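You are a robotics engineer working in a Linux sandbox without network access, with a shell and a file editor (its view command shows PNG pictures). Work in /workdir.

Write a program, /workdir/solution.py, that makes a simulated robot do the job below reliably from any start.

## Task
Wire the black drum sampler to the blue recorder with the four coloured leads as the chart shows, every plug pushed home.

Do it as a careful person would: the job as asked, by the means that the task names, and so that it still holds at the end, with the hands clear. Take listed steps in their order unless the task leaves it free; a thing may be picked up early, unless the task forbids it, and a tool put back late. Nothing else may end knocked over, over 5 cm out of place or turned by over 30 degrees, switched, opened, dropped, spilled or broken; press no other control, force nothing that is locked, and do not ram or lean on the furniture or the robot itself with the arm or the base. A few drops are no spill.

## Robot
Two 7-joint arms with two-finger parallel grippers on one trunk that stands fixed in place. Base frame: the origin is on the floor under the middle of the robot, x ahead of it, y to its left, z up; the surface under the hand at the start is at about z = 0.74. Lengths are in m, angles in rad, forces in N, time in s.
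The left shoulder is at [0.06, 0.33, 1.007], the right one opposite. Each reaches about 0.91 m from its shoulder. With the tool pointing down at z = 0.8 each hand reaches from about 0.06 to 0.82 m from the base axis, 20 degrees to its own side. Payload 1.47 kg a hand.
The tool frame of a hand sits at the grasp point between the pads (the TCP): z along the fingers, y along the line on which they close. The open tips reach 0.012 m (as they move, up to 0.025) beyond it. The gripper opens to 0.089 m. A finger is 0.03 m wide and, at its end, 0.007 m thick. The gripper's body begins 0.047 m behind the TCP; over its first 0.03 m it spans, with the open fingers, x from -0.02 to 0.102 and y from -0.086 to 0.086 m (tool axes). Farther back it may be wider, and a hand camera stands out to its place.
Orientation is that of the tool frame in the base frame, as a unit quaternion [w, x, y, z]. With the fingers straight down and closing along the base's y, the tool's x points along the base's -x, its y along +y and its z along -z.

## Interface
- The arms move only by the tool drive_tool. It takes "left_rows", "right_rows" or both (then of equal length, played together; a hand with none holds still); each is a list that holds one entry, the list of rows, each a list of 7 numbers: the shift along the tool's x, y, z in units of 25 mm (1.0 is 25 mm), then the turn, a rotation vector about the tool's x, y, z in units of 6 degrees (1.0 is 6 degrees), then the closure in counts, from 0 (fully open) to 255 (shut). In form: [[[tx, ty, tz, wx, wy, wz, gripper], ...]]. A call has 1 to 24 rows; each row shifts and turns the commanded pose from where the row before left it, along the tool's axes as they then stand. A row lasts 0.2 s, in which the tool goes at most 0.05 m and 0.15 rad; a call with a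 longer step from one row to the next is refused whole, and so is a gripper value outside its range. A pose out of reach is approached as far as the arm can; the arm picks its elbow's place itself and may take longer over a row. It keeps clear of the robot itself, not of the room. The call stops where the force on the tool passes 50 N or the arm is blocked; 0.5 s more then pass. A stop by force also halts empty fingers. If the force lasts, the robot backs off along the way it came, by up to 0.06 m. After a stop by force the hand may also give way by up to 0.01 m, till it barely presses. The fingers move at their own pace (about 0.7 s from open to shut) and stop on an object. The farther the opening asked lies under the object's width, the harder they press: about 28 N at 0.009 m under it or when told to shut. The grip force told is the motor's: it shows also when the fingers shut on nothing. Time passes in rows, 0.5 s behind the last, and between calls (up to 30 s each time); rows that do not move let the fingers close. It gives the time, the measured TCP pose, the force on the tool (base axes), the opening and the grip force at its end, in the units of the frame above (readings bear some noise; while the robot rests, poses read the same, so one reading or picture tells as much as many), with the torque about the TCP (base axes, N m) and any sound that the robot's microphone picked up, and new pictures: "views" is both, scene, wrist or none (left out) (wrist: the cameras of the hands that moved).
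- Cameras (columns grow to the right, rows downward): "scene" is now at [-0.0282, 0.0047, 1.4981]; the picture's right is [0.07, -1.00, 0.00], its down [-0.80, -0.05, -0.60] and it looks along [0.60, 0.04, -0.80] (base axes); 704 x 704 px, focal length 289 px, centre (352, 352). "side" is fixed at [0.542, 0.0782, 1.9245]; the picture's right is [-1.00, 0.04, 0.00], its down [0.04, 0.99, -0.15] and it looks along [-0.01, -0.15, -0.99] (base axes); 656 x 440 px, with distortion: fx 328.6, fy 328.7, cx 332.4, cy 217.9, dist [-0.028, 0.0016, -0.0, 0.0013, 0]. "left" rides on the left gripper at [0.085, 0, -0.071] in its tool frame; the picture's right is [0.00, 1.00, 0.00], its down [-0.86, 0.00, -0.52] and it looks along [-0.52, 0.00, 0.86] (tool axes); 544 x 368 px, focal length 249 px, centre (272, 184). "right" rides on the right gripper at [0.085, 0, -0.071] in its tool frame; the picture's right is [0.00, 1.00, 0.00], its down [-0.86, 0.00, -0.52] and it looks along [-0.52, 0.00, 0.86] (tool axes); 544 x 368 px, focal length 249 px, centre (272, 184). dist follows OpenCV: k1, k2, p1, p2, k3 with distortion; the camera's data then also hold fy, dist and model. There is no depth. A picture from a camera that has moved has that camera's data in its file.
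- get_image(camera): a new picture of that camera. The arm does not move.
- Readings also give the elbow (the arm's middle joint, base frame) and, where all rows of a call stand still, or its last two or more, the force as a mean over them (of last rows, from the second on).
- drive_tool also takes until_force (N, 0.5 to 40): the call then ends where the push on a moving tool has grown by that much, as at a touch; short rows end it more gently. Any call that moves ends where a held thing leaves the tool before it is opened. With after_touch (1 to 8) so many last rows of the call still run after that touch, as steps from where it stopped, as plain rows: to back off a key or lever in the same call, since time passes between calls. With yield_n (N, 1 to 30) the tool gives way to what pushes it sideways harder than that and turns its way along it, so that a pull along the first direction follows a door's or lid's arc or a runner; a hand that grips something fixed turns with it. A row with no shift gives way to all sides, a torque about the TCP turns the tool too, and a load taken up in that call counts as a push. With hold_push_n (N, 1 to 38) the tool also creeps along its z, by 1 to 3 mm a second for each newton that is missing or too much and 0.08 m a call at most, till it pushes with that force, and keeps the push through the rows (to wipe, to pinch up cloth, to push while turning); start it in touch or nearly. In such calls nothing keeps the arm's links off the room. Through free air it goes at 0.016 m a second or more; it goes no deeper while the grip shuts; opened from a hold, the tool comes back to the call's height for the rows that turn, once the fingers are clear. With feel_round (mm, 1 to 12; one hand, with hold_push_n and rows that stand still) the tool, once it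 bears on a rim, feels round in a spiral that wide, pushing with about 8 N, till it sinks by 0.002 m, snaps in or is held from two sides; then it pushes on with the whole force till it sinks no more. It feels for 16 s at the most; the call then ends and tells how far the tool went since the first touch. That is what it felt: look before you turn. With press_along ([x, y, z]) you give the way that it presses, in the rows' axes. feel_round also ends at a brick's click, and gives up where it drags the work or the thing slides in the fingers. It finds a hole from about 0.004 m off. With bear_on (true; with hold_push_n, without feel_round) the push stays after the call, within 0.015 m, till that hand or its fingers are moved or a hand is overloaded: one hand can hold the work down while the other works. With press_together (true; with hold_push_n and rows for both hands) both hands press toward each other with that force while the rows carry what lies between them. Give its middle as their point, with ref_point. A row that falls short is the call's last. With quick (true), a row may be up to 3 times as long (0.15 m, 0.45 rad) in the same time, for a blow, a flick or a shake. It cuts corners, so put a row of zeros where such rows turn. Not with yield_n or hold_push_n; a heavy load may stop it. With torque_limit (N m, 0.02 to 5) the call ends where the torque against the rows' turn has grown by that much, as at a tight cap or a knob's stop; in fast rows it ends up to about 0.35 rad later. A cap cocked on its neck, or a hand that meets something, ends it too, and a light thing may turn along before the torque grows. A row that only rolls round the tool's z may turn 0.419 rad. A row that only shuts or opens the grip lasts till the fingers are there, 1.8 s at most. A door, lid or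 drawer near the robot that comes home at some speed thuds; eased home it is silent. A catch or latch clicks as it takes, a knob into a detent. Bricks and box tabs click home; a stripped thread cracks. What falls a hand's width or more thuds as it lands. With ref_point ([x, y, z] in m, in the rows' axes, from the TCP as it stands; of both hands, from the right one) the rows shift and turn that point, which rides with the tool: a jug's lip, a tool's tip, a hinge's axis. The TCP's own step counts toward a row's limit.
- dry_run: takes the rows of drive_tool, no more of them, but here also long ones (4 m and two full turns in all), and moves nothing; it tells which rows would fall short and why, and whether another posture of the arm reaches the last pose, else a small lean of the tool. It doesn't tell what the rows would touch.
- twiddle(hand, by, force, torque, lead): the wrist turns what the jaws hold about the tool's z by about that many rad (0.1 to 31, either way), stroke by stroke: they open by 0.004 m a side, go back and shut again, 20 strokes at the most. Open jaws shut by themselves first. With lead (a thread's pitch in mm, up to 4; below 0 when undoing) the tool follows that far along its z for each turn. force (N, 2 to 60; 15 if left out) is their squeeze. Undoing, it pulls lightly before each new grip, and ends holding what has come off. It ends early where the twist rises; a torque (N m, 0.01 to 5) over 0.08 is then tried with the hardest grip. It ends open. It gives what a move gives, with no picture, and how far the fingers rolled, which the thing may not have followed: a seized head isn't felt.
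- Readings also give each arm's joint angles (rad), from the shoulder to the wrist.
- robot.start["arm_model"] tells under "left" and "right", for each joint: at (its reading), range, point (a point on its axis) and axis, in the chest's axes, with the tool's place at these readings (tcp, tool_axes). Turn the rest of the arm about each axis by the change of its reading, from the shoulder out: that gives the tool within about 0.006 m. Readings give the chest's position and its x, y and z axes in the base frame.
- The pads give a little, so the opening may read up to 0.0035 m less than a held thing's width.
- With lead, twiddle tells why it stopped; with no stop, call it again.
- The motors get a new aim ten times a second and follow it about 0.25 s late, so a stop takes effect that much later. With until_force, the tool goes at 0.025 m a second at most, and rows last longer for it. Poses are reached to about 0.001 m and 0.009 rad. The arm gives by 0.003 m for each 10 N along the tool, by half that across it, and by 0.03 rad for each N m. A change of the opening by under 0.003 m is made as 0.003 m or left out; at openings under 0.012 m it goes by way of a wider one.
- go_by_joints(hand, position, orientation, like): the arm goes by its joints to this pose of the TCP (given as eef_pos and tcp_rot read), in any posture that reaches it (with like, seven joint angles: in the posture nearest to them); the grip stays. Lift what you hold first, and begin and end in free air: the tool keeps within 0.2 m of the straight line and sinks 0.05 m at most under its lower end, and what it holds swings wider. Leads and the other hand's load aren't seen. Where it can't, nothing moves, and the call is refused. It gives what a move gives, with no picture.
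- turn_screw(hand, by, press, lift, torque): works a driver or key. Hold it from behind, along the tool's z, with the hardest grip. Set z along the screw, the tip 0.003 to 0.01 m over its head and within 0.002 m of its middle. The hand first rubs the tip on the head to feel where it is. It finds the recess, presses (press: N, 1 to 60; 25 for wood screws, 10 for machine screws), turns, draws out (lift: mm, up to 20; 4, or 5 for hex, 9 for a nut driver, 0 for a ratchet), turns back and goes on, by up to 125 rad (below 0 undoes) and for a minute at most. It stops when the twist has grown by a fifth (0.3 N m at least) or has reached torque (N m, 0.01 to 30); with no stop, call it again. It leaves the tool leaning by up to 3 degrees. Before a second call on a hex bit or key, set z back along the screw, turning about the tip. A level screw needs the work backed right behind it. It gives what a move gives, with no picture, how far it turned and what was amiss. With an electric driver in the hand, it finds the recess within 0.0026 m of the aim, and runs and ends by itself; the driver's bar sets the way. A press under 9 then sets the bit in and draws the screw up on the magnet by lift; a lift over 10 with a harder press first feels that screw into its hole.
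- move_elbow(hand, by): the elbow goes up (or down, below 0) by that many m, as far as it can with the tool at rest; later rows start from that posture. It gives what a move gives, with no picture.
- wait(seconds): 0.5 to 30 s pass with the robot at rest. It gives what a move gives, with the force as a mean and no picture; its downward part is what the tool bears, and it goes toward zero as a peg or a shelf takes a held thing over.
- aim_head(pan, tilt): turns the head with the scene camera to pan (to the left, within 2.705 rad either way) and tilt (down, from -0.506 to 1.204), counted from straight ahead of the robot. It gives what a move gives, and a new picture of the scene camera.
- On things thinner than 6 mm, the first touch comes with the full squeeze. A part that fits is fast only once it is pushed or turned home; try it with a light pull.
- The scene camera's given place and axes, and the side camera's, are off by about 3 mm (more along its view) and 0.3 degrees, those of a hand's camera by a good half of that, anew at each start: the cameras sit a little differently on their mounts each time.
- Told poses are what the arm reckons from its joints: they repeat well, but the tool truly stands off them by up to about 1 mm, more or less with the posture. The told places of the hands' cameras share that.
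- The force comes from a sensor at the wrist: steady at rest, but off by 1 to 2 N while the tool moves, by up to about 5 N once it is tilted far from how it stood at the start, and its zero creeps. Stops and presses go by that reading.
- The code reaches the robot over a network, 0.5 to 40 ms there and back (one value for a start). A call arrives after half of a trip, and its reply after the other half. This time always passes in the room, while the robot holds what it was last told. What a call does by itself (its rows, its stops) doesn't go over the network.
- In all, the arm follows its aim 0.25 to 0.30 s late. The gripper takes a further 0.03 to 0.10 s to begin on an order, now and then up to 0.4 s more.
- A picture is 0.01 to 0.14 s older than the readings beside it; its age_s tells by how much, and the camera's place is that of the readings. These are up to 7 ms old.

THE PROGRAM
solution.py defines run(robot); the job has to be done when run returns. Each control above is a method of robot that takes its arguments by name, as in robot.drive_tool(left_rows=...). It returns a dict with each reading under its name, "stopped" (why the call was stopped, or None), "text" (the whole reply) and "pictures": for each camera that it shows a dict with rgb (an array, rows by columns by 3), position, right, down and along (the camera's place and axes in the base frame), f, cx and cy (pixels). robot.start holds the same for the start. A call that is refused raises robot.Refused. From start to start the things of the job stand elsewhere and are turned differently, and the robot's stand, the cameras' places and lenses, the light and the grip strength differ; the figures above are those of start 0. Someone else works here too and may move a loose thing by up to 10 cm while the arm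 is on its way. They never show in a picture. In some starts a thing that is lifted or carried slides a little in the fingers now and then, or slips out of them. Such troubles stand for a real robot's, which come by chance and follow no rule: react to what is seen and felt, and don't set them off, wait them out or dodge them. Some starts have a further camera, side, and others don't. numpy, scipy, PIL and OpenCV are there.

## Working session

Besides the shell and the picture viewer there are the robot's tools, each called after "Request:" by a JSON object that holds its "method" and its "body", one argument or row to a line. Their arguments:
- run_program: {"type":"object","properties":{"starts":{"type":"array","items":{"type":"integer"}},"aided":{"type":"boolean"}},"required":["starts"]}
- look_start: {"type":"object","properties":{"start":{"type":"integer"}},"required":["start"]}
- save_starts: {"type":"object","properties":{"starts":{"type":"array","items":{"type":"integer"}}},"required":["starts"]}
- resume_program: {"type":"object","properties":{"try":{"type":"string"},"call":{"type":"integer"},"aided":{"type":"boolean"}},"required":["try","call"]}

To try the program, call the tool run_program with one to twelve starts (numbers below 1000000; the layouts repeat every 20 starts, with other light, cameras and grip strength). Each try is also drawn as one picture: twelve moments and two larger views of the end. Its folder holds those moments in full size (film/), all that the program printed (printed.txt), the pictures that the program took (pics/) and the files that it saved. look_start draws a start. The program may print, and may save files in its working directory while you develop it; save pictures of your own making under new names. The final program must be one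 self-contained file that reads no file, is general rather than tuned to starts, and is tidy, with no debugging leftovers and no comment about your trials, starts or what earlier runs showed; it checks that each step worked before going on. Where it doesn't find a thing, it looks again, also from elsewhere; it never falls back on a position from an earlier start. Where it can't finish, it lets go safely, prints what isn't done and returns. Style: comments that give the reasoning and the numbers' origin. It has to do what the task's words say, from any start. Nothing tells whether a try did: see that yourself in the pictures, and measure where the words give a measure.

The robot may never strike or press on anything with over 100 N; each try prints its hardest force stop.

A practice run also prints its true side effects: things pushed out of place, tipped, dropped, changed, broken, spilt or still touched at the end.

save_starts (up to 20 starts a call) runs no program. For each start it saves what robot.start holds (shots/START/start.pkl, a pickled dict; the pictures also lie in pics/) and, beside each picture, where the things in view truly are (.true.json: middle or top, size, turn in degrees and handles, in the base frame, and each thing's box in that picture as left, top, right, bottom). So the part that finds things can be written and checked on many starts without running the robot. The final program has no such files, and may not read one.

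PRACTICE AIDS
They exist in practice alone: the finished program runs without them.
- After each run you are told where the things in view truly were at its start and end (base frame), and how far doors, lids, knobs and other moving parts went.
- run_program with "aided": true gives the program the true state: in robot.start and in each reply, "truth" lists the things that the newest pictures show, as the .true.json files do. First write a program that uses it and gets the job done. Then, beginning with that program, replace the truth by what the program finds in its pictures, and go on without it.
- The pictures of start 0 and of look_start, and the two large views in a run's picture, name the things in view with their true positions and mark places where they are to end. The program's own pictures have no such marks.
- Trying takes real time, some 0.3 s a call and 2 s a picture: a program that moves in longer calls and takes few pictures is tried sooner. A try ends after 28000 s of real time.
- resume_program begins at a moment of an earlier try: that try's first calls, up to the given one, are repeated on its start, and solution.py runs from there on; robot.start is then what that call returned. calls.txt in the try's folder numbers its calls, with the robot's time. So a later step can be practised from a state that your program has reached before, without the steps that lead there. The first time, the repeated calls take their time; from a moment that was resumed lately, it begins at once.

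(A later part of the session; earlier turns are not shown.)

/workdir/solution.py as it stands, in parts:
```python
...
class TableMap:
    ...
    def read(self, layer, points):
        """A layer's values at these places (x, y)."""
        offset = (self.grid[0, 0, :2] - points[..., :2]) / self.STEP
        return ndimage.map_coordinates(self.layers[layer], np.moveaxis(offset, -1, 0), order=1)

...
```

```bash
cd /workdir && cp -r src tmp/src_v11 && cp solution.py tmp/final_d.py && python3 - <<'E'
import ast, builtins, re, symtable
src=open('solution.py').read(); tree=ast.parse(src)
names=[n.id for n in ast.walk(tree) if isinstance(n,ast.Name) and isinstance(n.ctx,ast.Load)]
attrs=[n.attr for n in ast.walk(tree) if isinstance(n,ast.Attribute) and isinstance(n.ctx,ast.Load)]
top=set()
for n in tree.body:
    if isinstance(n,(ast.FunctionDef,ast.ClassDef)): top.add(n.name)
    elif isinstance(n,ast.Assign):
        for t in n.targets:
            for m in ast.walk(t):
                if isinstance(m,ast.Name): top.add(m.id)
    elif isinstance(n,(ast.Import,ast.ImportFrom)):
        for a in n.names: top.add(a.asname or a.name)
print("unused top", sorted(t for t in top if t not in names))
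for c in tree.body:
    if isinstance(c,ast.ClassDef):
        for f in c.body:
            if isinstance(f,ast.FunctionDef) and f.name not in attrs and not f.name.startswith('__'): print("unused method",c.name,f.name)
stored={n.attr for n in ast.walk(tree) if isinstance(n,ast.Attribute) and isinstance(n.ctx,ast.Store)}
print("unused attrs", stored-set(attrs))
def walk(t):
    for s in t.get_symbols():
        if s.is_global() and s.is_referenced() and s.get_name() not in top and not hasattr(builtins,s.get_name()): print("undefined",t.get_name(),s.get_name())
        if t.get_type()=='function' and s.is_local() and not s.is_referenced() and s.get_name() not in('_','self','.0') and not any(s.get_name() in [x.get_name() for x in ch.get_symbols()] for ch in t.get_children()): print("unused local",t.get_name(),s.get_name())
    for ch in t.get_children(): walk(ch)
walk(symtable.symtable(src,'s','exec'))
print(re.findall(r'(?im)^.*#.*\b(?:trial|start \d|earlier run|run \d|tried|debug|todo)\b.*$',src))
E
sed -n 70,400p solution.py
```

```text
unused top ['run']
unused attrs set()
unused local misfit jacks
unused local match_writing a
unused local block origin
unused local block yaw
unused local block across
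unused local block heights
unused local chart_solid foot
unused local finger_sections tip
unused local gripper_points half
unused local gripper_points z
unused local finger_solids position
unused local finger_solids rotation
unused local finger_solids gap
unused local finger_solids side
unused local __init__ seen
unused local shows plug
unused local _candidates seed
unused local clutter yaw
unused local steps_along shift
unused local steps_along turn
unused local clearance shape
unused local open_boxes colour
unused local plugged cord
unused local other_plugs plug
unused local clutter heights
unused local draws near
unused local draws cost
unused local draws pull
unused local hauls _box
unused local hoists _box
unused local draw_out offset
unused local doubtful bias
[]


# ---------------------------------------------------------------------------------------------
# Pictures

class View:
    """A picture with its camera's place, white-balanced on the grey table."""

    def __init__(self, picture):
        self.position = np.array(picture["position"], float)
        self.axes = np.array([picture[k] for k in ("right", "down", "along")], float)
        self.f = picture["f"]
        self.centre = np.array([picture["cx"], picture["cy"]]) - 0.5
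        self.rgb = picture["rgb"].astype(np.float32)
        burnt = self.rgb >= 250
        self.rgb /= self._cast()
        # A channel at the camera's limit is truly at least as bright as the others.
        self.rgb = np.where(burnt, self.rgb.max(-1, keepdims=True), self.rgb)
        self.burnt = ramp(picture["rgb"].min(-1).astype(np.float32), 242, 250)

    def _cast(self):
        """The commonest tint among the well-lit pixels: that of the table, walls and chart."""
        pixels = cv2.blur(self.rgb, (5, 5))[::4, ::4].reshape(-1, 3) + 1
        pixels = pixels[(pixels[:, 1] > 0.7 * np.median(pixels[:, 1])) & (pixels.max(1) < 250)]
        if len(pixels) == 0:
            return np.ones(3, np.float32)
        tint = np.log(pixels / pixels[:, 1:2])
        middle = np.zeros(3)
        for reach in (0.45, 0.25, 0.15):
            near = np.linalg.norm(tint - middle, axis=1) < reach
            if near.any():
                middle = np.median(tint[near], axis=0)
        return np.exp(middle).astype(np.float32)

    def project(self, points):
        local = (np.asarray(points) - self.position) @ self.axes.T
        return self.centre + self.f * local[..., :2] / np.maximum(local[..., 2:], 1e-3)

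    def on_level(self, pixels, z):
        """Where the rays of these pixels meet the level plane at z."""
        flat = (np.asarray(pixels, float) - self.centre) / self.f
        rays = flat @ self.axes[:2] + self.axes[2]
        return self.position + rays * (z - self.position[2]) / rays[..., 2:]

    def sees(self, points):
        pixels = self.project(points)
        return np.all((pixels > 1) & (pixels < np.array(self.rgb.shape[1::-1]) - 2), axis=-1)

    def sample(self, points, image=None):
        """The colours seen at these points (any array of them), or the values of a like image there."""
        image = self.rgb if image is None else image
        pixels = self.project(points).astype(np.float32)
        grid = pixels if pixels.ndim == 3 else pixels.reshape(1, -1, 2)
        values = cv2.remap(image, grid, None, cv2.INTER_LINEAR, borderMode=cv2.BORDER_REPLICATE)
        return values.reshape(pixels.shape[:-1] + image.shape[2:])


def plane_grid(middle, across, down, width, height, step):
    """Points of a rectangle in space, as the rows and columns of a straightened picture."""
    u = np.arange(-width / 2, width / 2 + step / 2, step)
    v = np.arange(-height / 2, height / 2 + step / 2, step)
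    return middle + u[None, :, None] * across + v[:, None, None] * down


def disc(size):
    return cv2.getStructuringElement(cv2.MORPH_ELLIPSE, (size, size))


def tints(rgb):
    """How red, yellow, green and blue each colour is: about 0 for grey, 0.3 to 0.7 for a lead."""
    red, green, blue = np.moveaxis(rgb, -1, 0) / (rgb.max(-1) + 12.0)
    return {"red": red - green - np.abs(green - blue),
            "yellow": green - blue - 1.5 * np.maximum(np.abs(red - green - 0.135) - 0.135, 0.0),
            "green": green - np.maximum(red, blue),
            "blue": blue - red}


# ---------------------------------------------------------------------------------------------
# The two boxes and the chart

class Panel:
    """A box's front with its row of four jacks, numbered from the left."""

    def __init__(self, x, y, z, yaw):
        self.middle = np.array([x, y, z])
        self.yaw = yaw
        self.left = heading(yaw + np.pi / 2)

    def jack(self, index):
        return self.middle + (1.5 - index) * JACK_PITCH * self.left

    def jacks(self):
        return np.array([self.jack(i) for i in range(4)])


def find_recorder(view):
    """The middle of the recorder's front, to a few cm, from its blue; None if it isn't seen."""
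    step = 0.003
    grid = plane_grid(np.array([0.62, 0.0, JACK_Z]), -Y, -X, 1.3, 0.7, step)
    blue = ((tints(view.sample(grid))["blue"] > 0.27) & view.sees(grid)).astype(np.uint8)
    # Closing joins what lettering and glare cut apart.
    blue = cv2.morphologyEx(blue, cv2.MORPH_OPEN, np.ones((2, 2)))
    blue = cv2.morphologyEx(blue, cv2.MORPH_CLOSE, np.ones((7, 7)))
    _, _, stats, _ = cv2.connectedComponentsWithStats(blue)
    for column, row, width, height, area in sorted(stats[1:].tolist(), key=lambda s: -s[4]):
        if 0.7 < width * step / BOX_WIDTH < 1.5 and area * step ** 2 > 0.004:
            # The blob's near edge is the box's foot, which lies lower than the plane of the grid.
            foot = view.project(grid[row + height - 1, column + width // 2])
            return view.on_level(foot, TABLE_Z) + (JACK_Z - TABLE_Z) * Z
    return None


def ring_shape(radius):
    """The brightness of a jack's ring at these distances from its middle."""
    ring = ramp(radius, HOLE_R - 0.001, HOLE_R + 0.001) * ramp(radius, RING_R + 0.001, RING_R - 0.001)
    return ring.astype(np.float32)


def ring_match(grey, step):
    """Correlation of a straightened picture of a panel with a jack's ring, at every pixel."""
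    half = int(round(1.3 * RING_R / step))
    ring = ring_shape(np.hypot(*np.mgrid[-half:half + 1, -half:half + 1]) * step)
    return np.pad(cv2.matchTemplate(grey, ring, cv2.TM_CCOEFF_NORMED), half, constant_values=-1)


def peak_point(score, grid, row, column):
    """The point in space of a peak of the score, between the pixels (top of a parabola)."""
    point = grid[row, column].copy()
    for dr, dc in ((1, 0), (0, 1)):
        before, here, after = (score[row + k * dr, column + k * dc] for k in (-1, 0, 1))
        shift = 0.5 * (before - after) / min(before - 2 * here + after, -1e-6)
        point += np.clip(shift, -1, 1) * (grid[row + dr, column + dc] - grid[row, column])
    return point


def find_jack_rows(view, about):
    """The pixels of each whole row of four jacks near this point, by the box's name."""
    step = 0.0005
    grid = plane_grid(about, -Y, -Z, 0.56, 0.11, step)
    score = ring_match(view.sample(grid).mean(-1), step)
    peaks = (score == ndimage.maximum_filter(score, 21)) & (score > 0.55) & view.sees(grid)
    pixels = np.array([view.project(peak_point(score, grid, r, c)) for r, c in zip(*np.nonzero(peaks))])
    quality = score[peaks]
    if len(pixels) < 4:
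        return {}
    # At the jacks' height, a true row is straight and has the jacks' pitch; letters don't.
    points = view.on_level(pixels, JACK_Z)
    rows = {}
    for first, last in itertools.permutations(range(len(points)), 2):
        span = points[first] - points[last]
        if abs(np.linalg.norm(span) - 3 * JACK_PITCH) > 0.005 or span[1] < 2.6 * JACK_PITCH:
            continue
        expected = points[first] - np.outer(np.arange(4) / 3, span)
        distance = np.linalg.norm(expected[:, None] - points[None], axis=-1)
        if distance.min(1).max() > 0.004:
            continue
        members = distance.argmin(1)
        paint = np.median(view.sample((expected[1:] + expected[:-1]) / 2), axis=0)
        name = "recorder" if tints(paint)["blue"] > 0.27 else "sampler"
        if name not in rows or quality[members].mean() > rows[name][0]:
            rows[name] = quality[members].mean(), pixels[members]
    return {name: row[1] for name, row in rows.items()}


def fit_panel(sightings):
    """The panel that explains these (view, four pixels) pairs best."""
    def misfit(pose):
        jacks = Panel(*pose).jacks()
        errors = [(view.project(jacks) - pixels).ravel() for view, pixels in sightings]
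        # The known height steadies the depth: 2 mm (the camera's error) counts as half a pixel.
        return np.append(np.concatenate(errors), (pose[2] - JACK_Z) / 0.004)

    view, pixels = sightings[0]
    start = np.append(view.on_level(pixels, JACK_Z).mean(0), 0.0)
    return Panel(*least_squares(misfit, start, x_scale=[0.001, 0.001, 0.001, 0.01]).x)


def glyph(ink):
    """The writing in a patch of ink strengths, cut out and stretched to one size; or None."""
    labels, count = ndimage.label(ink > 0.45 * np.percentile(ink, 98))
    sizes = np.bincount(labels.ravel())
    sizes[0] = 0
    if count == 0:
        return None
    rows, columns = np.nonzero(sizes[labels] > 0.12 * sizes.max())
    cut = ink[rows.min():rows.max() + 1, columns.min():columns.max() + 1].astype(np.float32)
    cut = cv2.GaussianBlur(cv2.resize(cut, (64, 24), interpolation=cv2.INTER_AREA), (0, 0), 1.5)
    cut -= cut.mean()
    return cut / (np.linalg.norm(cut) + 1e-9)


def panel_labels(view, panel):
    """The white writing over each of the four jacks."""
    labels = []
    for jack in panel.jacks():
        grid = plane_grid(jack + 0.0205 * Z, -panel.left, -Z, JACK_PITCH - 0.001, 0.019, 0.0004)
        grey = view.sample(grid).mean(-1)
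        labels.append(glyph(grey - np.percentile(grey, 25)))
    return labels


def match_writing(on_chart, on_panel):
    """For each text of the chart the jack with the same text; None unless that is clear."""
    if any(g is None for g in on_chart + on_panel):
        return None
    likeness = np.array([[np.sum(a * b) for b in on_panel] for a in on_chart])
    totals = sorted((likeness[range(4), order].sum(), order) for order in itertools.permutations(range(4)))
    (second, _), (best, order) = totals[-2:]
    return order if best > 1.4 and best - second > 0.2 else None


def read_chart(view, about, labels):
    """Reads the chart that stands near this point.

    Each row has the name of a sampler jack, a bar in a lead's colour and the number of a
    recorder jack.  Names and numbers are told by their likeness to the writing on the panels.
    Returns ({colour: {box: jack index}}, middle of the bars), or None.
    """
    step = 0.001
    up = Z * np.cos(CHART_LEAN) + X * np.sin(CHART_LEAN)
    grid = plane_grid(about, -Y, -up, 0.76, 0.36, step)
    rgb = view.sample(grid)
    tint = tints(rgb)
    bars = {}
    for colour in COLOURS[:3]:
        _, _, stats, _ = cv2.connectedComponentsWithStats((tint[colour] > 0.2).astype(np.uint8))
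        fitting = [s for s in stats[1:] if 0.13 < s[2] * step < 0.3 and s[3] * step < 0.05]
        if not fitting:
            return None
        column, row, width, height, _ = max(fitting, key=lambda s: s[4])
        bars[colour] = column, column + width, row + height / 2
    left, right, _ = np.median(list(bars.values()), axis=0)
    length = right - left
    grey = rgb.mean(-1).astype(np.float32)
    ink = 1 - grey / (cv2.morphologyEx(grey, cv2.MORPH_CLOSE, np.ones((21, 21))) + 1)

    def strip(row, pitch, start, end):
        """The ink of a row between two places that are counted in bar lengths from the bar's left."""
        return ink[max(int(row - 0.48 * pitch), 0):int(row + 0.48 * pitch),
                   max(int(left + start * length), 0):int(left + end * length)]

    # The white bar is only outlined.  It is the row that fills a gap between the coloured ones,
    # or else the neighbouring row that has a number.
    levels = sorted(bar[2] for bar in bars.values())
    pitch = np.diff(levels).min()
    free = [row for row in (levels[0] - pitch, levels[0] + pitch, levels[1] + pitch, levels[2] + pitch)
            if np.abs(row - np.array(levels)).min() > 0.5 * pitch and pitch < row < len(ink) - pitch]
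    if not free:
        return None
    rows = {colour: bar[2] for colour, bar in bars.items()}
    rows["white"] = max(free, key=lambda row: (strip(row, pitch, 1.05, 1.3) > 0.3).any(1).sum())
    names = match_writing([glyph(strip(rows[c], 0.8 * pitch, -0.62, -0.03)) for c in COLOURS], labels["sampler"])
    numbers = match_writing([glyph(strip(rows[c], pitch, 1.05, 1.27)) for c in COLOURS], labels["recorder"])
    if names is None or numbers is None:
        return None
    wiring = {c: {"sampler": names[i], "recorder": numbers[i]} for i, c in enumerate(COLOURS)}
    # The bars' true length tells how far along the ray the chart stands.
    seen = grid[int(np.mean(list(rows.values()))), int(left + length / 2)]
    return wiring, view.position + (seen - view.position) * BAR_LENGTH / (length * step)


# ---------------------------------------------------------------------------------------------
# Shapes that the gripper keeps clear of, and that hide parts of a picture

class Solid:
    """A convex body, given by its corners."""

    def __init__(self, corners):
        self.corners = np.array(corners)
        self.faces = ConvexHull(self.corners).equations

    def distance(self, points):
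        """How far the nearest of the points stays outside (a little more, near a corner)."""
        return (points @ self.faces[:, :3].T + self.faces[:, 3]).max(1).min()


def block(origin, yaw, along, across, heights):
    """An upright block with these (from, to) extents about a point, turned by yaw."""
    return Solid([origin + a * heading(yaw) + b * heading(yaw + np.pi / 2) + h * Z
                  for a in along for b in across for h in heights])


def box_solid(panel):
    return block(panel.middle * (1, 1, 0), panel.yaw, (0, BOX_DEPTH), (-BOX_WIDTH / 2, BOX_WIDTH / 2),
                 (TABLE_Z, BOX_TOP))


def chart_solid(bars, yaw):
    """The leaning board and its prop.  The bars' middle lies 0.035 right of the board's."""
    slope = np.tan(CHART_LEAN)
    foot = bars + 0.035 * heading(yaw + np.pi / 2) - (bars[2] - TABLE_Z) * (Z + slope * heading(yaw))
    outline = (0, 0), (slope * CHART_HEIGHT, CHART_HEIGHT), (0.19, 0)
    return Solid([foot + a * heading(yaw) + h * Z + side * CHART_WIDTH / 2 * heading(yaw + np.pi / 2)
                  for a, h in outline for side in (-1, 1)])


def finger_sections(gap):
    """(z, inner y, outer y) along a finger in the tool's frame, from its tip to its knuckle."""
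    tip = TIP_Z - 0.012 * ramp(gap, 0.035, 0.089)
    widths = (0.0, 0.007), (0.018, 0.007), (0.022, 0.010), (0.036, 0.011), (0.042, 0.018), (0.054, 0.033)
    return [(tip - up, gap / 2, gap / 2 + width) for up, width in widths]


def gripper_points(gap):
    """Points all over the outside of the gripper, its camera and the wrist, in the tool's frame."""
    points = [(x, side * y, z) for z, inner, outer in finger_sections(gap)
              for x in (-FINGER_HALF, 0, FINGER_HALF) for y in (inner, outer) for side in (-1, 1)]
    # The body's figures are the task's; with the fingers nearly shut its links stand in to 0.06.
    half = max(0.06, gap / 2 + 0.042)
    for z in (-0.047, -0.06, -0.08, -0.11):
        points += [(x, y, z) for x in (-0.02, 0, 0.02) for y in np.linspace(-half, half, 7)]
        points += [(x, y, z) for x in (0.04, 0.06, 0.08, 0.102) for y in np.linspace(-0.045, 0.045, 5)]
    points += [(0.048 * np.cos(a), 0.048 * np.sin(a), z)
               for a in np.arange(0, 2 * np.pi, np.pi / 6) for z in np.arange(-0.09, -0.3, -0.03)]
    return np.array(points)


def finger_solids(position, rotation, gap):
    """The two fingers of a hand in this pose."""
    return [Solid([position + rotation @ (x, side * y, z) for z, inner, outer in finger_sections(gap)
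                   for x in (-FINGER_HALF, FINGER_HALF) for y in (inner, outer)]) for side in (-1, 1)]


# ---------------------------------------------------------------------------------------------
# Plugs and cords on the table

# From the most that the grey table and the other leads show of a tint, to what the lead itself shows.
TINT_RANGE = {"red": (0.08, 0.35), "yellow": (0.12, 0.4), "green": (0.05, 0.25)}
PLUG_SCORE = 0.42   # a plug in plain view scores 0.7 to 1, a half-hidden one about 0.5
CORD_STEP = 0.008   # two cord widths: short enough to follow its tightest bends
```

Request:
{"method": "run_program", "body": {
  "starts": [232,233,234,235,236,237,238,239,240,245,247,248]
}}

```text
start 232: the program ran to its end; ended at 789 s after 482 calls; force stops 0; side effects: none; picture: runs/067_start232/film.png
truly, at the start (base frame, m): red lead middle [0.623, 0.512, 0.742]; red plug middle [0.767, 0.479, 0.747], turned -114.0 degrees; red plug middle [0.744, 0.428, 0.747], turned -114.0 degrees; yellow lead middle [0.695, -0.167, 0.743]; yellow plug middle [0.845, -0.172, 0.747], turned -115.0 degrees; yellow plug middle [0.822, -0.223, 0.747], turned -115.0 degrees; green lead middle [0.552, 0.396, 0.743]; green plug middle [0.693, 0.353, 0.747], turned -118.0 degrees; green plug middle [0.667, 0.303, 0.747], turned -118.0 degrees; white lead middle [0.631, -0.317, 0.743]; white plug middle [0.777, -0.296, 0.747], turned -93.0 degrees; white plug middle [0.774, -0.352, 0.747], turned -93.0 degrees
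truly, at the end (base frame, m): red lead middle [0.597, 0.063, 0.779]; red plug middle [0.683, 0.215, 0.785], turned -89.0 degrees; red plug middle [0.683, -0.074, 0.785], turned -91.0 degrees; yellow lead middle [0.582, 0.093, 0.772]; yellow plug middle [0.683, 0.175, 0.785], turned -89.0 degrees; yellow plug middle [0.683, 0.006, 0.785], turned -91.0 degrees; green lead middle [0.585, 0.007, 0.76]; green plug middle [0.683, -0.115, 0.785], turned -91.0 degrees; green plug middle [0.683, 0.135, 0.785], turned -90.0 degrees; white lead middle [0.559, 0.033, 0.758]; white plug middle [0.683, -0.035, 0.785], turned -90.0 degrees; white plug middle [0.683, 0.095, 0.785], turned -90.0 degrees; black pickup middle [0.566, -0.61, 0.755], turned -90.0 degrees; gold pickup middle [0.566, -0.7, 0.755], turned -90.0 degrees; pickup ring middle [0.676, -0.61, 0.744], turned -90.0 degrees; pickup ring middle [0.676, -0.7, 0.744], turned -90.0 degrees
yellow lead: the fingers shut on nothing; trying again
red lead: the left hand did not get where it should: out of reach; trying again

start 233: the program ran to its end; ended at 735 s after 451 calls; force stops 0; side effects: none; picture: runs/067_start233/film.png
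truly, at the start (base frame, m): red lead middle [0.528, 0.382, 0.743]; red plug middle [0.672, 0.406, 0.747], turned -89.0 degrees; red plug middle [0.673, 0.351, 0.747], turned -89.0 degrees; yellow lead middle [0.443, -0.279, 0.743]; yellow plug middle [0.589, -0.258, 0.747], turned -93.0 degrees; yellow plug middle [0.586, -0.314, 0.747], turned -93.0 degrees; green lead middle [0.438, 0.303, 0.743]; green plug middle [0.586, 0.299, 0.747], turned -100.0 degrees; green plug middle [0.572, 0.245, 0.747], turned -103.0 degrees; white lead middle [0.584, -0.338, 0.743]; white plug middle [0.732, -0.315, 0.747], turned -116.0 degrees; white plug middle [0.707, -0.365, 0.747], turned -116.0 degrees; black pickup middle [0.466, -0.66, 0.755], turned -90.0 degrees; gold pickup middle [0.466, -0.75, 0.755], turned -90.0 degrees; pickup ring middle [0.576, -0.66, 0.744], turned -90.0 degrees; pickup ring middle [0.576, -0.75, 0.744], turned -90.0 degrees
truly, at the end (base frame, m): red lead middle [0.483, 0.027, 0.771]; red plug middle [0.583, -0.125, 0.785], turned -90.0 degrees; red plug middle [0.583, 0.165, 0.785], turned -90.0 degrees; yellow lead middle [0.467, 0.04, 0.759]; yellow plug middle [0.583, -0.045, 0.785], turned -90.0 degrees; yellow plug middle [0.583, 0.125, 0.785], turned -90.0 degrees; green lead middle [0.483, -0.042, 0.763]; green plug middle [0.583, -0.165, 0.785], turned -90.0 degrees; green plug middle [0.583, 0.085, 0.785], turned -89.0 degrees; white lead middle [0.458, -0.022, 0.766]; white plug middle [0.583, -0.085, 0.785], turned -90.0 degrees; white plug middle [0.583, 0.045, 0.785], turned -90.0 degrees; black pickup middle [0.466, -0.66, 0.755], turned -90.0 degrees; gold pickup middle [0.466, -0.75, 0.755], turned -90.0 degrees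; pickup ring middle [0.576, -0.66, 0.744], turned -90.0 degrees; pickup ring middle [0.576, -0.75, 0.744], turned -90.0 degrees

start 234: the program ran to its end; ended at 693 s after 457 calls; force stops 0; side effects: none; picture: runs/067_start234/film.png
truly, at the start (base frame, m): red lead middle [0.518, 0.545, 0.743]; red plug middle [0.665, 0.555, 0.747], turned -97.0 degrees; red plug middle [0.658, 0.5, 0.747], turned -97.0 degrees; yellow lead middle [0.387, -0.122, 0.743]; yellow plug middle [0.533, -0.109, 0.747], turned -96.0 degrees; yellow plug middle [0.528, -0.164, 0.747], turned -96.0 degrees; green lead middle [0.366, 0.285, 0.743]; green plug middle [0.482, 0.376, 0.747], turned -63.0 degrees; green plug middle [0.508, 0.326, 0.747], turned -63.0 degrees; white lead middle [0.456, -0.285, 0.743]; white plug middle [0.6, -0.255, 0.747], turned -89.0 degrees; white plug middle [0.601, -0.311, 0.747], turned -89.0 degrees; wiring chart middle [0.774, 0.206, 0.873], turned -89.0 degrees
truly, at the end (base frame, m): red lead middle [0.426, 0.12, 0.774]; red plug middle [0.533, -0.025, 0.785], turned -90.0 degrees; red plug middle [0.533, 0.265, 0.785], turned -90.0 degrees; yellow lead middle [0.479, 0.161, 0.763]; yellow plug middle [0.533, 0.225, 0.785], turned -90.0 degrees; yellow plug middle [0.533, 0.055, 0.785], turned -91.0 degrees; green lead middle [0.435, 0.058, 0.763]; green plug middle [0.533, -0.065, 0.785], turned -90.0 degrees; green plug middle [0.533, 0.185, 0.785], turned -90.0 degrees; white lead middle [0.406, 0.079, 0.763]; white plug middle [0.533, 0.015, 0.785], turned -90.0 degrees; white plug middle [0.533, 0.145, 0.785], turned -90.0 degrees; black pickup middle [0.416, -0.56, 0.755], turned -90.0 degrees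; gold pickup middle [0.416, -0.65, 0.755], turned -90.0 degrees; pickup ring middle [0.526, -0.56, 0.744], turned -90.0 degrees; pickup ring middle [0.526, -0.65, 0.744], turned -90.0 degrees
truly, parts that move: second window handle turns from 0 (shut) to 90 (open) degrees: 0 at the start, 0 to 0 on the way, 0 at the end

start 235: the program ran to its end; ended at 686 s after 478 calls; force stops 0; side effects: none; picture: runs/067_start235/film.png
truly, at the start (base frame, m): red lead middle [0.35, 0.43, 0.743]; red plug middle [0.492, 0.467, 0.747], turned -86.0 degrees; red plug middle [0.496, 0.411, 0.747], turned -86.0 degrees; yellow lead middle [0.287, -0.125, 0.742]; yellow plug middle [0.432, -0.102, 0.747], turned -92.0 degrees; yellow plug middle [0.43, -0.157, 0.747], turned -92.0 degrees; green lead middle [0.338, 0.258, 0.743]; green plug middle [0.469, 0.325, 0.747], turned -74.0 degrees; green plug middle [0.485, 0.272, 0.747], turned -74.0 degrees; white lead middle [0.503, -0.238, 0.743]; white plug middle [0.648, -0.264, 0.747], turned -111.0 degrees; white plug middle [0.628, -0.316, 0.747], turned -111.0 degrees; wiring chart middle [0.724, 0.101, 0.873], turned -87.0 degrees
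truly, at the end (base frame, m): red lead middle [0.384, 0.076, 0.772]; red plug middle [0.483, -0.075, 0.785], turned -90.0 degrees; red plug middle [0.483, 0.215, 0.785], turned -90.0 degrees; yellow lead middle [0.367, 0.09, 0.758]; yellow plug middle [0.483, 0.005, 0.785], turned -90.0 degrees; yellow plug middle [0.483, 0.175, 0.785], turned -90.0 degrees; green lead middle [0.38, 0.009, 0.767]; green plug middle [0.483, -0.115, 0.785], turned -90.0 degrees; green plug middle [0.483, 0.135, 0.785], turned -90.0 degrees; white lead middle [0.357, 0.029, 0.767]; white plug middle [0.483, -0.035, 0.785], turned -90.0 degrees; white plug middle [0.483, 0.095, 0.785], turned -90.0 degrees; black pickup middle [0.366, -0.61, 0.755], turned -90.0 degrees; pickup ring middle [0.476, -0.61, 0.744], turned -90.0 degrees; gold pickup middle [0.366, -0.7, 0.755], turned -90.0 degrees; pickup ring middle [0.476, -0.7, 0.744], turned -90.0 degrees
truly, parts that move: second window handle turns from 0 (shut) to 90 (open) degrees: 0 at the start, 0 to 0 on the way, 0 at the end

start 236: the program ran to its end; ended at 677 s after 441 calls; force stops 0; side effects: none; picture: runs/067_start236/film.png
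truly, at the start (base frame, m): red lead middle [0.424, 0.391, 0.743]; red plug middle [0.561, 0.445, 0.747], turned -80.0 degrees; red plug middle [0.571, 0.39, 0.747], turned -80.0 degrees; yellow lead middle [0.438, -0.202, 0.743]; yellow plug middle [0.58, -0.241, 0.747], turned -116.0 degrees; yellow plug middle [0.555, -0.291, 0.747], turned -116.0 degrees; green lead middle [0.497, 0.269, 0.743]; green plug middle [0.643, 0.279, 0.747], turned -97.0 degrees; green plug middle [0.637, 0.223, 0.747], turned -97.0 degrees; white lead middle [0.476, -0.357, 0.743]; white plug middle [0.619, -0.39, 0.747], turned -114.0 degrees; white plug middle [0.597, -0.441, 0.747], turned -114.0 degrees; wiring chart middle [0.828, 0.125, 0.873], turned -90.0 degrees
truly, at the end (base frame, m): red lead middle [0.481, 0.026, 0.772]; red plug middle [0.583, -0.125, 0.785], turned -90.0 degrees; red plug middle [0.583, 0.165, 0.785], turned -90.0 degrees; yellow lead middle [0.467, 0.039, 0.759]; yellow plug middle [0.583, -0.045, 0.785], turned -90.0 degrees; yellow plug middle [0.583, 0.125, 0.785], turned -90.0 degrees; green lead middle [0.481, -0.041, 0.764]; green plug middle [0.583, -0.165, 0.785], turned -91.0 degrees; green plug middle [0.583, 0.085, 0.785], turned -90.0 degrees; white lead middle [0.456, -0.019, 0.769]; white plug middle [0.583, -0.085, 0.785], turned -90.0 degrees; white plug middle [0.583, 0.045, 0.785], turned -89.0 degrees; black pickup middle [0.466, -0.66, 0.755], turned -90.0 degrees; gold pickup middle [0.466, -0.75, 0.755], turned -90.0 degrees; pickup ring middle [0.576, -0.66, 0.744], turned -90.0 degrees; pickup ring middle [0.576, -0.75, 0.744], turned -90.0 degrees

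start 237: the program ran to its end; ended at 716 s after 473 calls; force stops 0; side effects: none; picture: runs/067_start237/film.png
truly, at the start (base frame, m): red lead middle [0.439, 0.316, 0.743]; red plug middle [0.585, 0.336, 0.747], turned -93.0 degrees; red plug middle [0.582, 0.281, 0.747], turned -93.0 degrees; yellow lead middle [0.375, -0.315, 0.743]; yellow plug middle [0.514, -0.362, 0.747], turned -119.0 degrees; yellow plug middle [0.487, -0.411, 0.747], turned -119.0 degrees; green lead middle [0.341, 0.189, 0.742]; green plug middle [0.482, 0.147, 0.747], turned -117.0 degrees; green plug middle [0.457, 0.098, 0.747], turned -117.0 degrees; white lead middle [0.501, -0.448, 0.743]; white plug middle [0.651, -0.439, 0.747], turned -117.0 degrees; white plug middle [0.626, -0.488, 0.747], turned -117.0 degrees; wiring chart middle [0.775, 0.037, 0.873], turned -92.0 degrees
truly, at the end (base frame, m): red lead middle [0.441, -0.077, 0.771]; red plug middle [0.533, -0.225, 0.785], turned -90.0 degrees; red plug middle [0.533, 0.065, 0.785], turned -90.0 degrees; yellow lead middle [0.417, -0.06, 0.759]; yellow plug middle [0.533, -0.145, 0.785], turned -90.0 degrees; yellow plug middle [0.533, 0.025, 0.785], turned -90.0 degrees; green lead middle [0.434, -0.142, 0.761]; green plug middle [0.533, -0.265, 0.785], turned -91.0 degrees; green plug middle [0.533, -0.015, 0.785], turned -90.0 degrees; white lead middle [0.403, -0.105, 0.778]; white plug middle [0.533, -0.185, 0.785], turned -90.0 degrees; white plug middle [0.533, -0.055, 0.785], turned -90.0 degrees; black pickup middle [0.416, -0.76, 0.755], turned -90.0 degrees; pickup ring middle [0.526, -0.76, 0.744], turned -90.0 degrees; gold pickup middle [0.416, -0.85, 0.755], turned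 -90.0 degrees; pickup ring middle [0.526, -0.85, 0.744], turned -90.0 degrees
truly, parts that move: second window handle turns from 0 (shut) to 90 (open) degrees: 0 at the start, 0 to 0 on the way, 0 at the end

start 238: the program ran to its end; ended at 726 s after 456 calls; force stops 0; side effects: none; picture: runs/067_start238/film.png
truly, at the start (base frame, m): red lead middle [0.66, 0.382, 0.743]; red plug middle [0.789, 0.452, 0.747], turned -73.0 degrees; red plug middle [0.806, 0.399, 0.747], turned -73.0 degrees; yellow lead middle [0.591, -0.322, 0.743]; yellow plug middle [0.724, -0.259, 0.747], turned -76.0 degrees; yellow plug middle [0.738, -0.313, 0.747], turned -76.0 degrees; green lead middle [0.446, 0.323, 0.742]; green plug middle [0.592, 0.317, 0.747], turned -104.0 degrees; green plug middle [0.583, 0.268, 0.747], turned -101.0 degrees; white lead middle [0.671, -0.506, 0.743]; white plug middle [0.773, -0.4, 0.747], turned -55.0 degrees; white plug middle [0.805, -0.445, 0.747], turned -55.0 degrees; black pickup middle [0.516, -0.66, 0.755], turned -90.0 degrees; gold pickup middle [0.516, -0.75, 0.755], turned -90.0 degrees
truly, at the end (base frame, m): red lead middle [0.525, 0.022, 0.778]; red plug middle [0.633, -0.125, 0.785], turned -91.0 degrees; red plug middle [0.633, 0.165, 0.785], turned -90.0 degrees; yellow lead middle [0.516, 0.04, 0.76]; yellow plug middle [0.633, -0.045, 0.785], turned -90.0 degrees; yellow plug middle [0.633, 0.125, 0.785], turned -91.0 degrees; green lead middle [0.536, -0.044, 0.763]; green plug middle [0.633, -0.165, 0.785], turned -90.0 degrees; green plug middle [0.633, 0.085, 0.785], turned -90.0 degrees; white lead middle [0.506, -0.024, 0.762]; white plug middle [0.633, -0.085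, 0.785], turned -90.0 degrees; white plug middle [0.633, 0.045, 0.785], turned -90.0 degrees; black pickup middle [0.516, -0.66, 0.755], turned -90.0 degrees; gold pickup middle [0.516, -0.75, 0.755], turned -90.0 degrees; pickup ring middle [0.626, -0.66, 0.744], turned -90.0 degrees; pickup ring middle [0.626, -0.75, 0.744], turned -90.0 degrees

start 239: the program ran to its end; ended at 700 s after 438 calls; force stops 0; side effects: none; picture: runs/067_start239/film.png
truly, at the start (base frame, m): red lead middle [0.511, 0.473, 0.742]; red plug middle [0.655, 0.444, 0.747], turned -113.0 degrees; red plug middle [0.634, 0.393, 0.747], turned -113.0 degrees; yellow lead middle [0.549, -0.261, 0.743]; yellow plug middle [0.696, -0.264, 0.747], turned -102.0 degrees; yellow plug middle [0.684, -0.319, 0.747], turned -102.0 degrees; green lead middle [0.424, 0.359, 0.743]; green plug middle [0.559, 0.298, 0.747], turned -125.0 degrees; green plug middle [0.527, 0.253, 0.747], turned -125.0 degrees; white lead middle [0.472, -0.411, 0.743]; white plug middle [0.619, -0.398, 0.747], turned -96.0 degrees; white plug middle [0.613, -0.454, 0.747], turned -96.0 degrees; wiring chart middle [0.782, 0.14, 0.873], turned -89.0 degrees
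truly, at the end (base frame, m): red lead middle [0.447, 0.014, 0.782]; red plug middle [0.533, 0.165, 0.785], turned -89.0 degrees; red plug middle [0.533, -0.125, 0.785], turned -90.0 degrees; yellow lead middle [0.415, 0.038, 0.762]; yellow plug middle [0.533, -0.045, 0.785], turned -90.0 degrees; yellow plug middle [0.533, 0.125, 0.785], turned -90.0 degrees; green lead middle [0.432, -0.039, 0.763]; green plug middle [0.533, -0.165, 0.785], turned -90.0 degrees; green plug middle [0.533, 0.085, 0.785], turned -89.0 degrees; white lead middle [0.408, -0.021, 0.761]; white plug middle [0.533, -0.085, 0.785], turned -90.0 degrees; white plug middle [0.533, 0.045, 0.785], turned -90.0 degrees; black pickup middle [0.416, -0.66, 0.755], turned -90.0 degrees; pickup ring middle [0.526, -0.66, 0.744], turned -90.0 degrees; gold pickup middle [0.416, -0.75, 0.755], turned -90.0 degrees; pickup ring middle [0.526, -0.75, 0.744], turned -90.0 degrees
truly, parts that move: second window handle turns from 0 (shut) to 90 (open) degrees: 0 at the start, 0 to 0 on the way, 0 at the end

start 240: the program ran to its end; ended at 877 s after 566 calls; force stops 0; side effects: none; picture: runs/067_start240/film.png
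truly, at the start (base frame, m): red lead middle [0.407, 0.349, 0.743]; red plug middle [0.52, 0.443, 0.747], turned -61.0 degrees; red plug middle [0.547, 0.395, 0.747], turned -61.0 degrees; yellow lead middle [0.619, -0.226, 0.743]; yellow plug middle [0.767, -0.251, 0.747], turned -125.0 degrees; yellow plug middle [0.735, -0.296, 0.747], turned -125.0 degrees; green lead middle [0.478, 0.213, 0.743]; green plug middle [0.604, 0.289, 0.747], turned -70.0 degrees; green plug middle [0.624, 0.237, 0.747], turned -70.0 degrees; white lead middle [0.573, -0.373, 0.743]; white plug middle [0.72, -0.386, 0.747], turned -106.0 degrees; white plug middle [0.705, -0.44, 0.747], turned -106.0 degrees; wiring chart middle [0.822, 0.107, 0.873], turned -92.0 degrees
truly, at the end (base frame, m): red lead middle [0.489, 0.021, 0.768]; red plug middle [0.583, -0.125, 0.785], turned -91.0 degrees; red plug middle [0.583, 0.165, 0.785], turned -90.0 degrees; yellow lead middle [0.544, 0.069, 0.802]; yellow plug middle [0.582, -0.044, 0.785], turned -91.0 degrees; yellow plug middle [0.582, 0.125, 0.785], turned 89.0 degrees; green lead middle [0.537, -0.053, 0.767]; green plug middle [0.583, 0.085, 0.785], turned -90.0 degrees; green plug middle [0.583, -0.165, 0.785], turned -90.0 degrees; white lead middle [0.456, -0.016, 0.767]; white plug middle [0.583, -0.085, 0.785], turned -90.0 degrees; white plug middle [0.583, 0.045, 0.785], turned -90.0 degrees; black pickup middle [0.466, -0.66, 0.755], turned -90.0 degrees; gold pickup middle [0.466, -0.75, 0.755], turned -90.0 degrees; pickup ring middle [0.576, -0.66, 0.744], turned -90.0 degrees; pickup ring middle [0.576, -0.75, 0.744], turned -90.0 degrees
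truly, parts that move: second window handle turns from 0 (shut) to 90 (open) degrees: 0 at the start, 0 to 0 on the way, 0 at the end
yellow lead: the fingers did not get down to the table; trying again
yellow lead: the fingers did not get down to the table; trying again

start 245: the program ran to its end; ended at 1192 s after 727 calls; force stops 0; side effects: none; picture: runs/067_start245/film.png
truly, at the start (base frame, m): red lead middle [0.535, 0.355, 0.743]; red plug middle [0.666, 0.422, 0.747], turned -74.0 degrees; red plug middle [0.682, 0.368, 0.747], turned -74.0 degrees; yellow lead middle [0.465, -0.303, 0.744]; yellow plug middle [0.604, -0.242, 0.747], turned -76.0 degrees; yellow plug middle [0.607, -0.299, 0.747], turned -75.0 degrees; green lead middle [0.361, 0.278, 0.743]; green plug middle [0.502, 0.319, 0.747], turned -81.0 degrees; green plug middle [0.508, 0.261, 0.747], turned -86.0 degrees; white lead middle [0.396, -0.378, 0.743]; white plug middle [0.534, -0.36, 0.747], turned -97.0 degrees; white plug middle [0.546, -0.412, 0.747], turned -95.0 degrees
truly, at the end (base frame, m): red lead middle [0.426, 0.02, 0.774]; red plug middle [0.533, -0.125, 0.785], turned -90.0 degrees; red plug middle [0.533, 0.165, 0.785], turned -90.0 degrees; yellow lead middle [0.426, 0.008, 0.761]; yellow plug middle [0.533, -0.045, 0.785], turned -90.0 degrees; yellow plug middle [0.533, 0.125, 0.785], turned -89.0 degrees; green lead middle [0.438, -0.043, 0.762]; green plug middle [0.533, -0.165, 0.785], turned -90.0 degrees; green plug middle [0.533, 0.085, 0.785], turned -90.0 degrees; white lead middle [0.443, 0.005, 0.776]; white plug middle [0.533, 0.045, 0.785], turned -90.0 degrees; white plug middle [0.533, -0.085, 0.785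], turned -90.0 degrees; black pickup middle [0.416, -0.66, 0.755], turned -90.0 degrees; pickup ring middle [0.526, -0.66, 0.744], turned -90.0 degrees; gold pickup middle [0.416, -0.75, 0.755], turned -90.0 degrees; pickup ring middle [0.526, -0.75, 0.744], turned -90.0 degrees
truly, parts that move: second window handle turns from 0 (shut) to 90 (open) degrees: 0 at the start, 0 to 0 on the way, 0 at the end
yellow lead: the pin did not find the jack; trying again
white lead: the fingers did not get down to the table; trying again
white lead: the fingers did not get down to the table; trying again

start 247: the program ran to its end; ended at 853 s after 553 calls; force stops 0; side effects: none; picture: runs/067_start247/film.png
truly, at the start (base frame, m): red lead middle [0.585, 0.25, 0.744]; red plug middle [0.703, 0.338, 0.747], turned -64.0 degrees; red plug middle [0.728, 0.288, 0.747], turned -64.0 degrees; yellow lead middle [0.457, -0.369, 0.744]; yellow plug middle [0.597, -0.328, 0.747], turned -85.0 degrees; yellow plug middle [0.604, -0.383, 0.747], turned -85.0 degrees; green lead middle [0.459, 0.21, 0.743]; green plug middle [0.604, 0.185, 0.747], turned -111.0 degrees; green plug middle [0.584, 0.132, 0.747], turned -111.0 degrees; white lead middle [0.591, -0.405, 0.743]; white plug middle [0.738, -0.414, 0.747], turned -105.0 degrees; white plug middle [0.724, -0.468, 0.747], turned -105.0 degrees
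truly, at the end (base frame, m): red lead middle [0.49, -0.104, 0.77]; red plug middle [0.583, -0.225, 0.785], turned -90.0 degrees; red plug middle [0.583, 0.065, 0.785], turned -90.0 degrees; yellow lead middle [0.464, -0.06, 0.763]; yellow plug middle [0.583, -0.145, 0.785], turned -90.0 degrees; yellow plug middle [0.583, 0.025, 0.785], turned -90.0 degrees; green lead middle [0.484, -0.141, 0.76]; green plug middle [0.583, -0.265, 0.785], turned -91.0 degrees; green plug middle [0.583, -0.015, 0.785], turned -90.0 degrees; white lead middle [0.456, -0.122, 0.763]; white plug middle [0.583, -0.185, 0.785], turned -90.0 degrees; white plug middle [0.583, -0.055, 0.785], turned -90.0 degrees; black pickup middle [0.466, -0.76, 0.755], turned -90.0 degrees; pickup ring middle [0.576, -0.76, 0.744], turned -90.0 degrees; gold pickup middle [0.466, -0.85, 0.755], turned -90.0 degrees; pickup ring middle [0.576, -0.85, 0.744], turned -90.0 degrees
white lead: the pin did not find the jack; trying again

start 248: the program ran to its end; ended at 1051 s after 686 calls; force stops 0; side effects: none; picture: runs/067_start248/film.png
truly, at the start (base frame, m): red lead middle [0.302, 0.34, 0.742]; red plug middle [0.446, 0.37, 0.747], turned -89.0 degrees; red plug middle [0.447, 0.315, 0.747], turned -89.0 degrees; yellow lead middle [0.548, -0.321, 0.743]; yellow plug middle [0.643, -0.209, 0.747], turned -52.0 degrees; yellow plug middle [0.678, -0.253, 0.747], turned -52.0 degrees; green lead middle [0.415, 0.359, 0.744]; green plug middle [0.557, 0.385, 0.747], turned -87.0 degrees; green plug middle [0.56, 0.329, 0.747], turned -87.0 degrees; white lead middle [0.378, -0.402, 0.743]; white plug middle [0.48, -0.295, 0.747], turned -55.0 degrees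; white plug middle [0.512, -0.341, 0.747], turned -54.0 degrees; wiring chart middle [0.734, 0.189, 0.873], turned -90.0 degrees
truly, at the end (base frame, m): red lead middle [0.394, 0.072, 0.765]; red plug middle [0.483, -0.075, 0.785], turned -90.0 degrees; red plug middle [0.483, 0.215, 0.785], turned -90.0 degrees; yellow lead middle [0.362, 0.089, 0.767]; yellow plug middle [0.483, 0.005, 0.785], turned -90.0 degrees; yellow plug middle [0.483, 0.175, 0.785], turned -90.0 degrees; green lead middle [0.387, 0.009, 0.764]; green plug middle [0.483, -0.115, 0.785], turned -91.0 degrees; green plug middle [0.483, 0.135, 0.785], turned -90.0 degrees; white lead middle [0.356, 0.028, 0.763]; white plug middle [0.483, -0.035, 0.785], turned -90.0 degrees; white plug middle [0.483, 0.095, 0.785], turned -90.0 degrees; black pickup middle [0.366, -0.61, 0.755], turned -90.0 degrees; pickup ring middle [0.476, -0.61, 0.744], turned -90.0 degrees; gold pickup middle [0.366, -0.7, 0.755], turned -90.0 degrees; pickup ring middle [0.476, -0.7, 0.744], turned -90.0 degrees
truly, parts that move: second window handle turns from 0 (shut) to 90 (open) degrees: 0 at the start, 0 to 0 on the way, 0 at the end
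```

View /workdir/runs/067_start240/film.png

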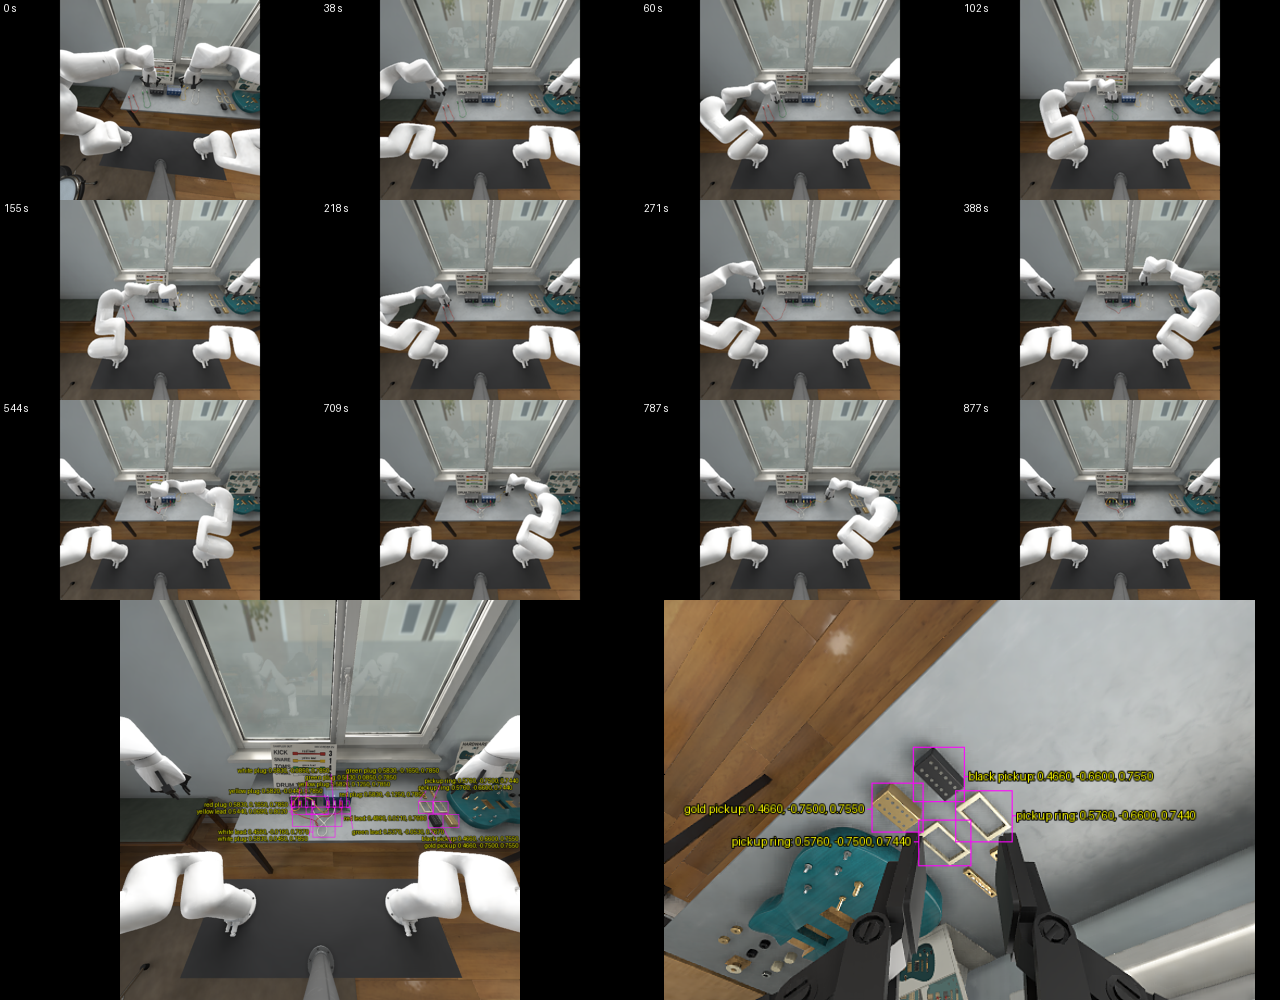

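```bash
cd /workdir && ls runs/067_start240 && ls runs/067_start240/pics | tail -12 && grep -c snap runs/067_start2*/calls.txt; tail -60 runs/067_start240/calls.txt | cut -c1-170
```

```text
calls.txt
film
film.png
pics
printed.txt
solution.py
557_right.json
557_right.png
574_right.json
574_right.png
603_left.json
603_left.png
606_left.json
606_left.png
612_right.json
612_right.png
615_right.json
615_right.png
runs/067_start232/calls.txt:0
runs/067_start233/calls.txt:0
runs/067_start234/calls.txt:0
runs/067_start235/calls.txt:0
runs/067_start236/calls.txt:0
runs/067_start237/calls.txt:0
runs/067_start238/calls.txt:0
runs/067_start239/calls.txt:0
runs/067_start240/calls.txt:0
runs/067_start245/calls.txt:0
runs/067_start247/calls.txt:0
runs/067_start248/calls.txt:0
507 776.0 s drive_tool
508 776.0 s get_image
509 777.3 s drive_tool
510 778.0 s drive_tool
511 781.3 s drive_tool
512 782.0 s drive_tool
513 782.8 s drive_tool
514 784.3 s drive_tool
515 787.0 s drive_tool
516 787.7 s drive_tool
517 788.9 s drive_tool
518 792.2 s drive_tool
519 800.5 s drive_tool
520 820.5 s drive_tool
521 824.6 s drive_tool
522 825.8 s drive_tool
523 826.5 s drive_tool
524 826.5 s get_image
525 829.7 s drive_tool
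526 830.6 s drive_tool
527 831.6 s drive_tool
528 832.5 s drive_tool
529 833.6 s drive_tool
530 834.6 s drive_tool
531 835.5 s drive_tool
532 836.5 s drive_tool
533 837.4 s drive_tool
534 838.4 s drive_tool
535 839.3 s drive_tool
536 840.2 s drive_tool
537 841.2 s drive_tool
538 842.1 s drive_tool
539 843.3 s drive_tool
540 844.4 s drive_tool
541 845.6 s drive_tool
542 846.7 s drive_tool
543 847.7 s drive_tool
544 848.4 s drive_tool
545 849.4 s drive_tool
546 850.3 s drive_tool
547 852.2 s drive_tool
548 855.5 s go_by_joints
549 855.5 s dry_run
550 859.8 s drive_tool
551 860.8 s drive_tool
552 860.8 s get_image
553 860.9 s dry_run
554 862.6 s drive_tool
555 862.6 s get_image
556 864.4 s drive_tool
557 866.3 s go_by_joints
558 866.3 s dry_run
559 870.0 s drive_tool
560 871.0 s drive_tool
561 871.0 s get_image
562 871.0 s dry_run
563 872.8 s drive_tool
564 872.8 s get_image
565 874.6 s drive_tool
566 876.7 s go_by_joints
```

```bash
cd /workdir && python3 - <<'E'
import cv2, numpy as np
ims=[cv2.imread(f'runs/067_start240/pics/{n}.png') for n in ('603_left','606_left','612_right','615_right')]
ims=[cv2.resize(i[130:368,72:472],None,fx=2,fy=2,interpolation=cv2.INTER_CUBIC) for i in ims]
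cv2.imwrite('tmp/o.png',np.vstack([np.hstack(ims[:2]),np.hstack(ims[2:])]))
E
```

```text
(no output)
```

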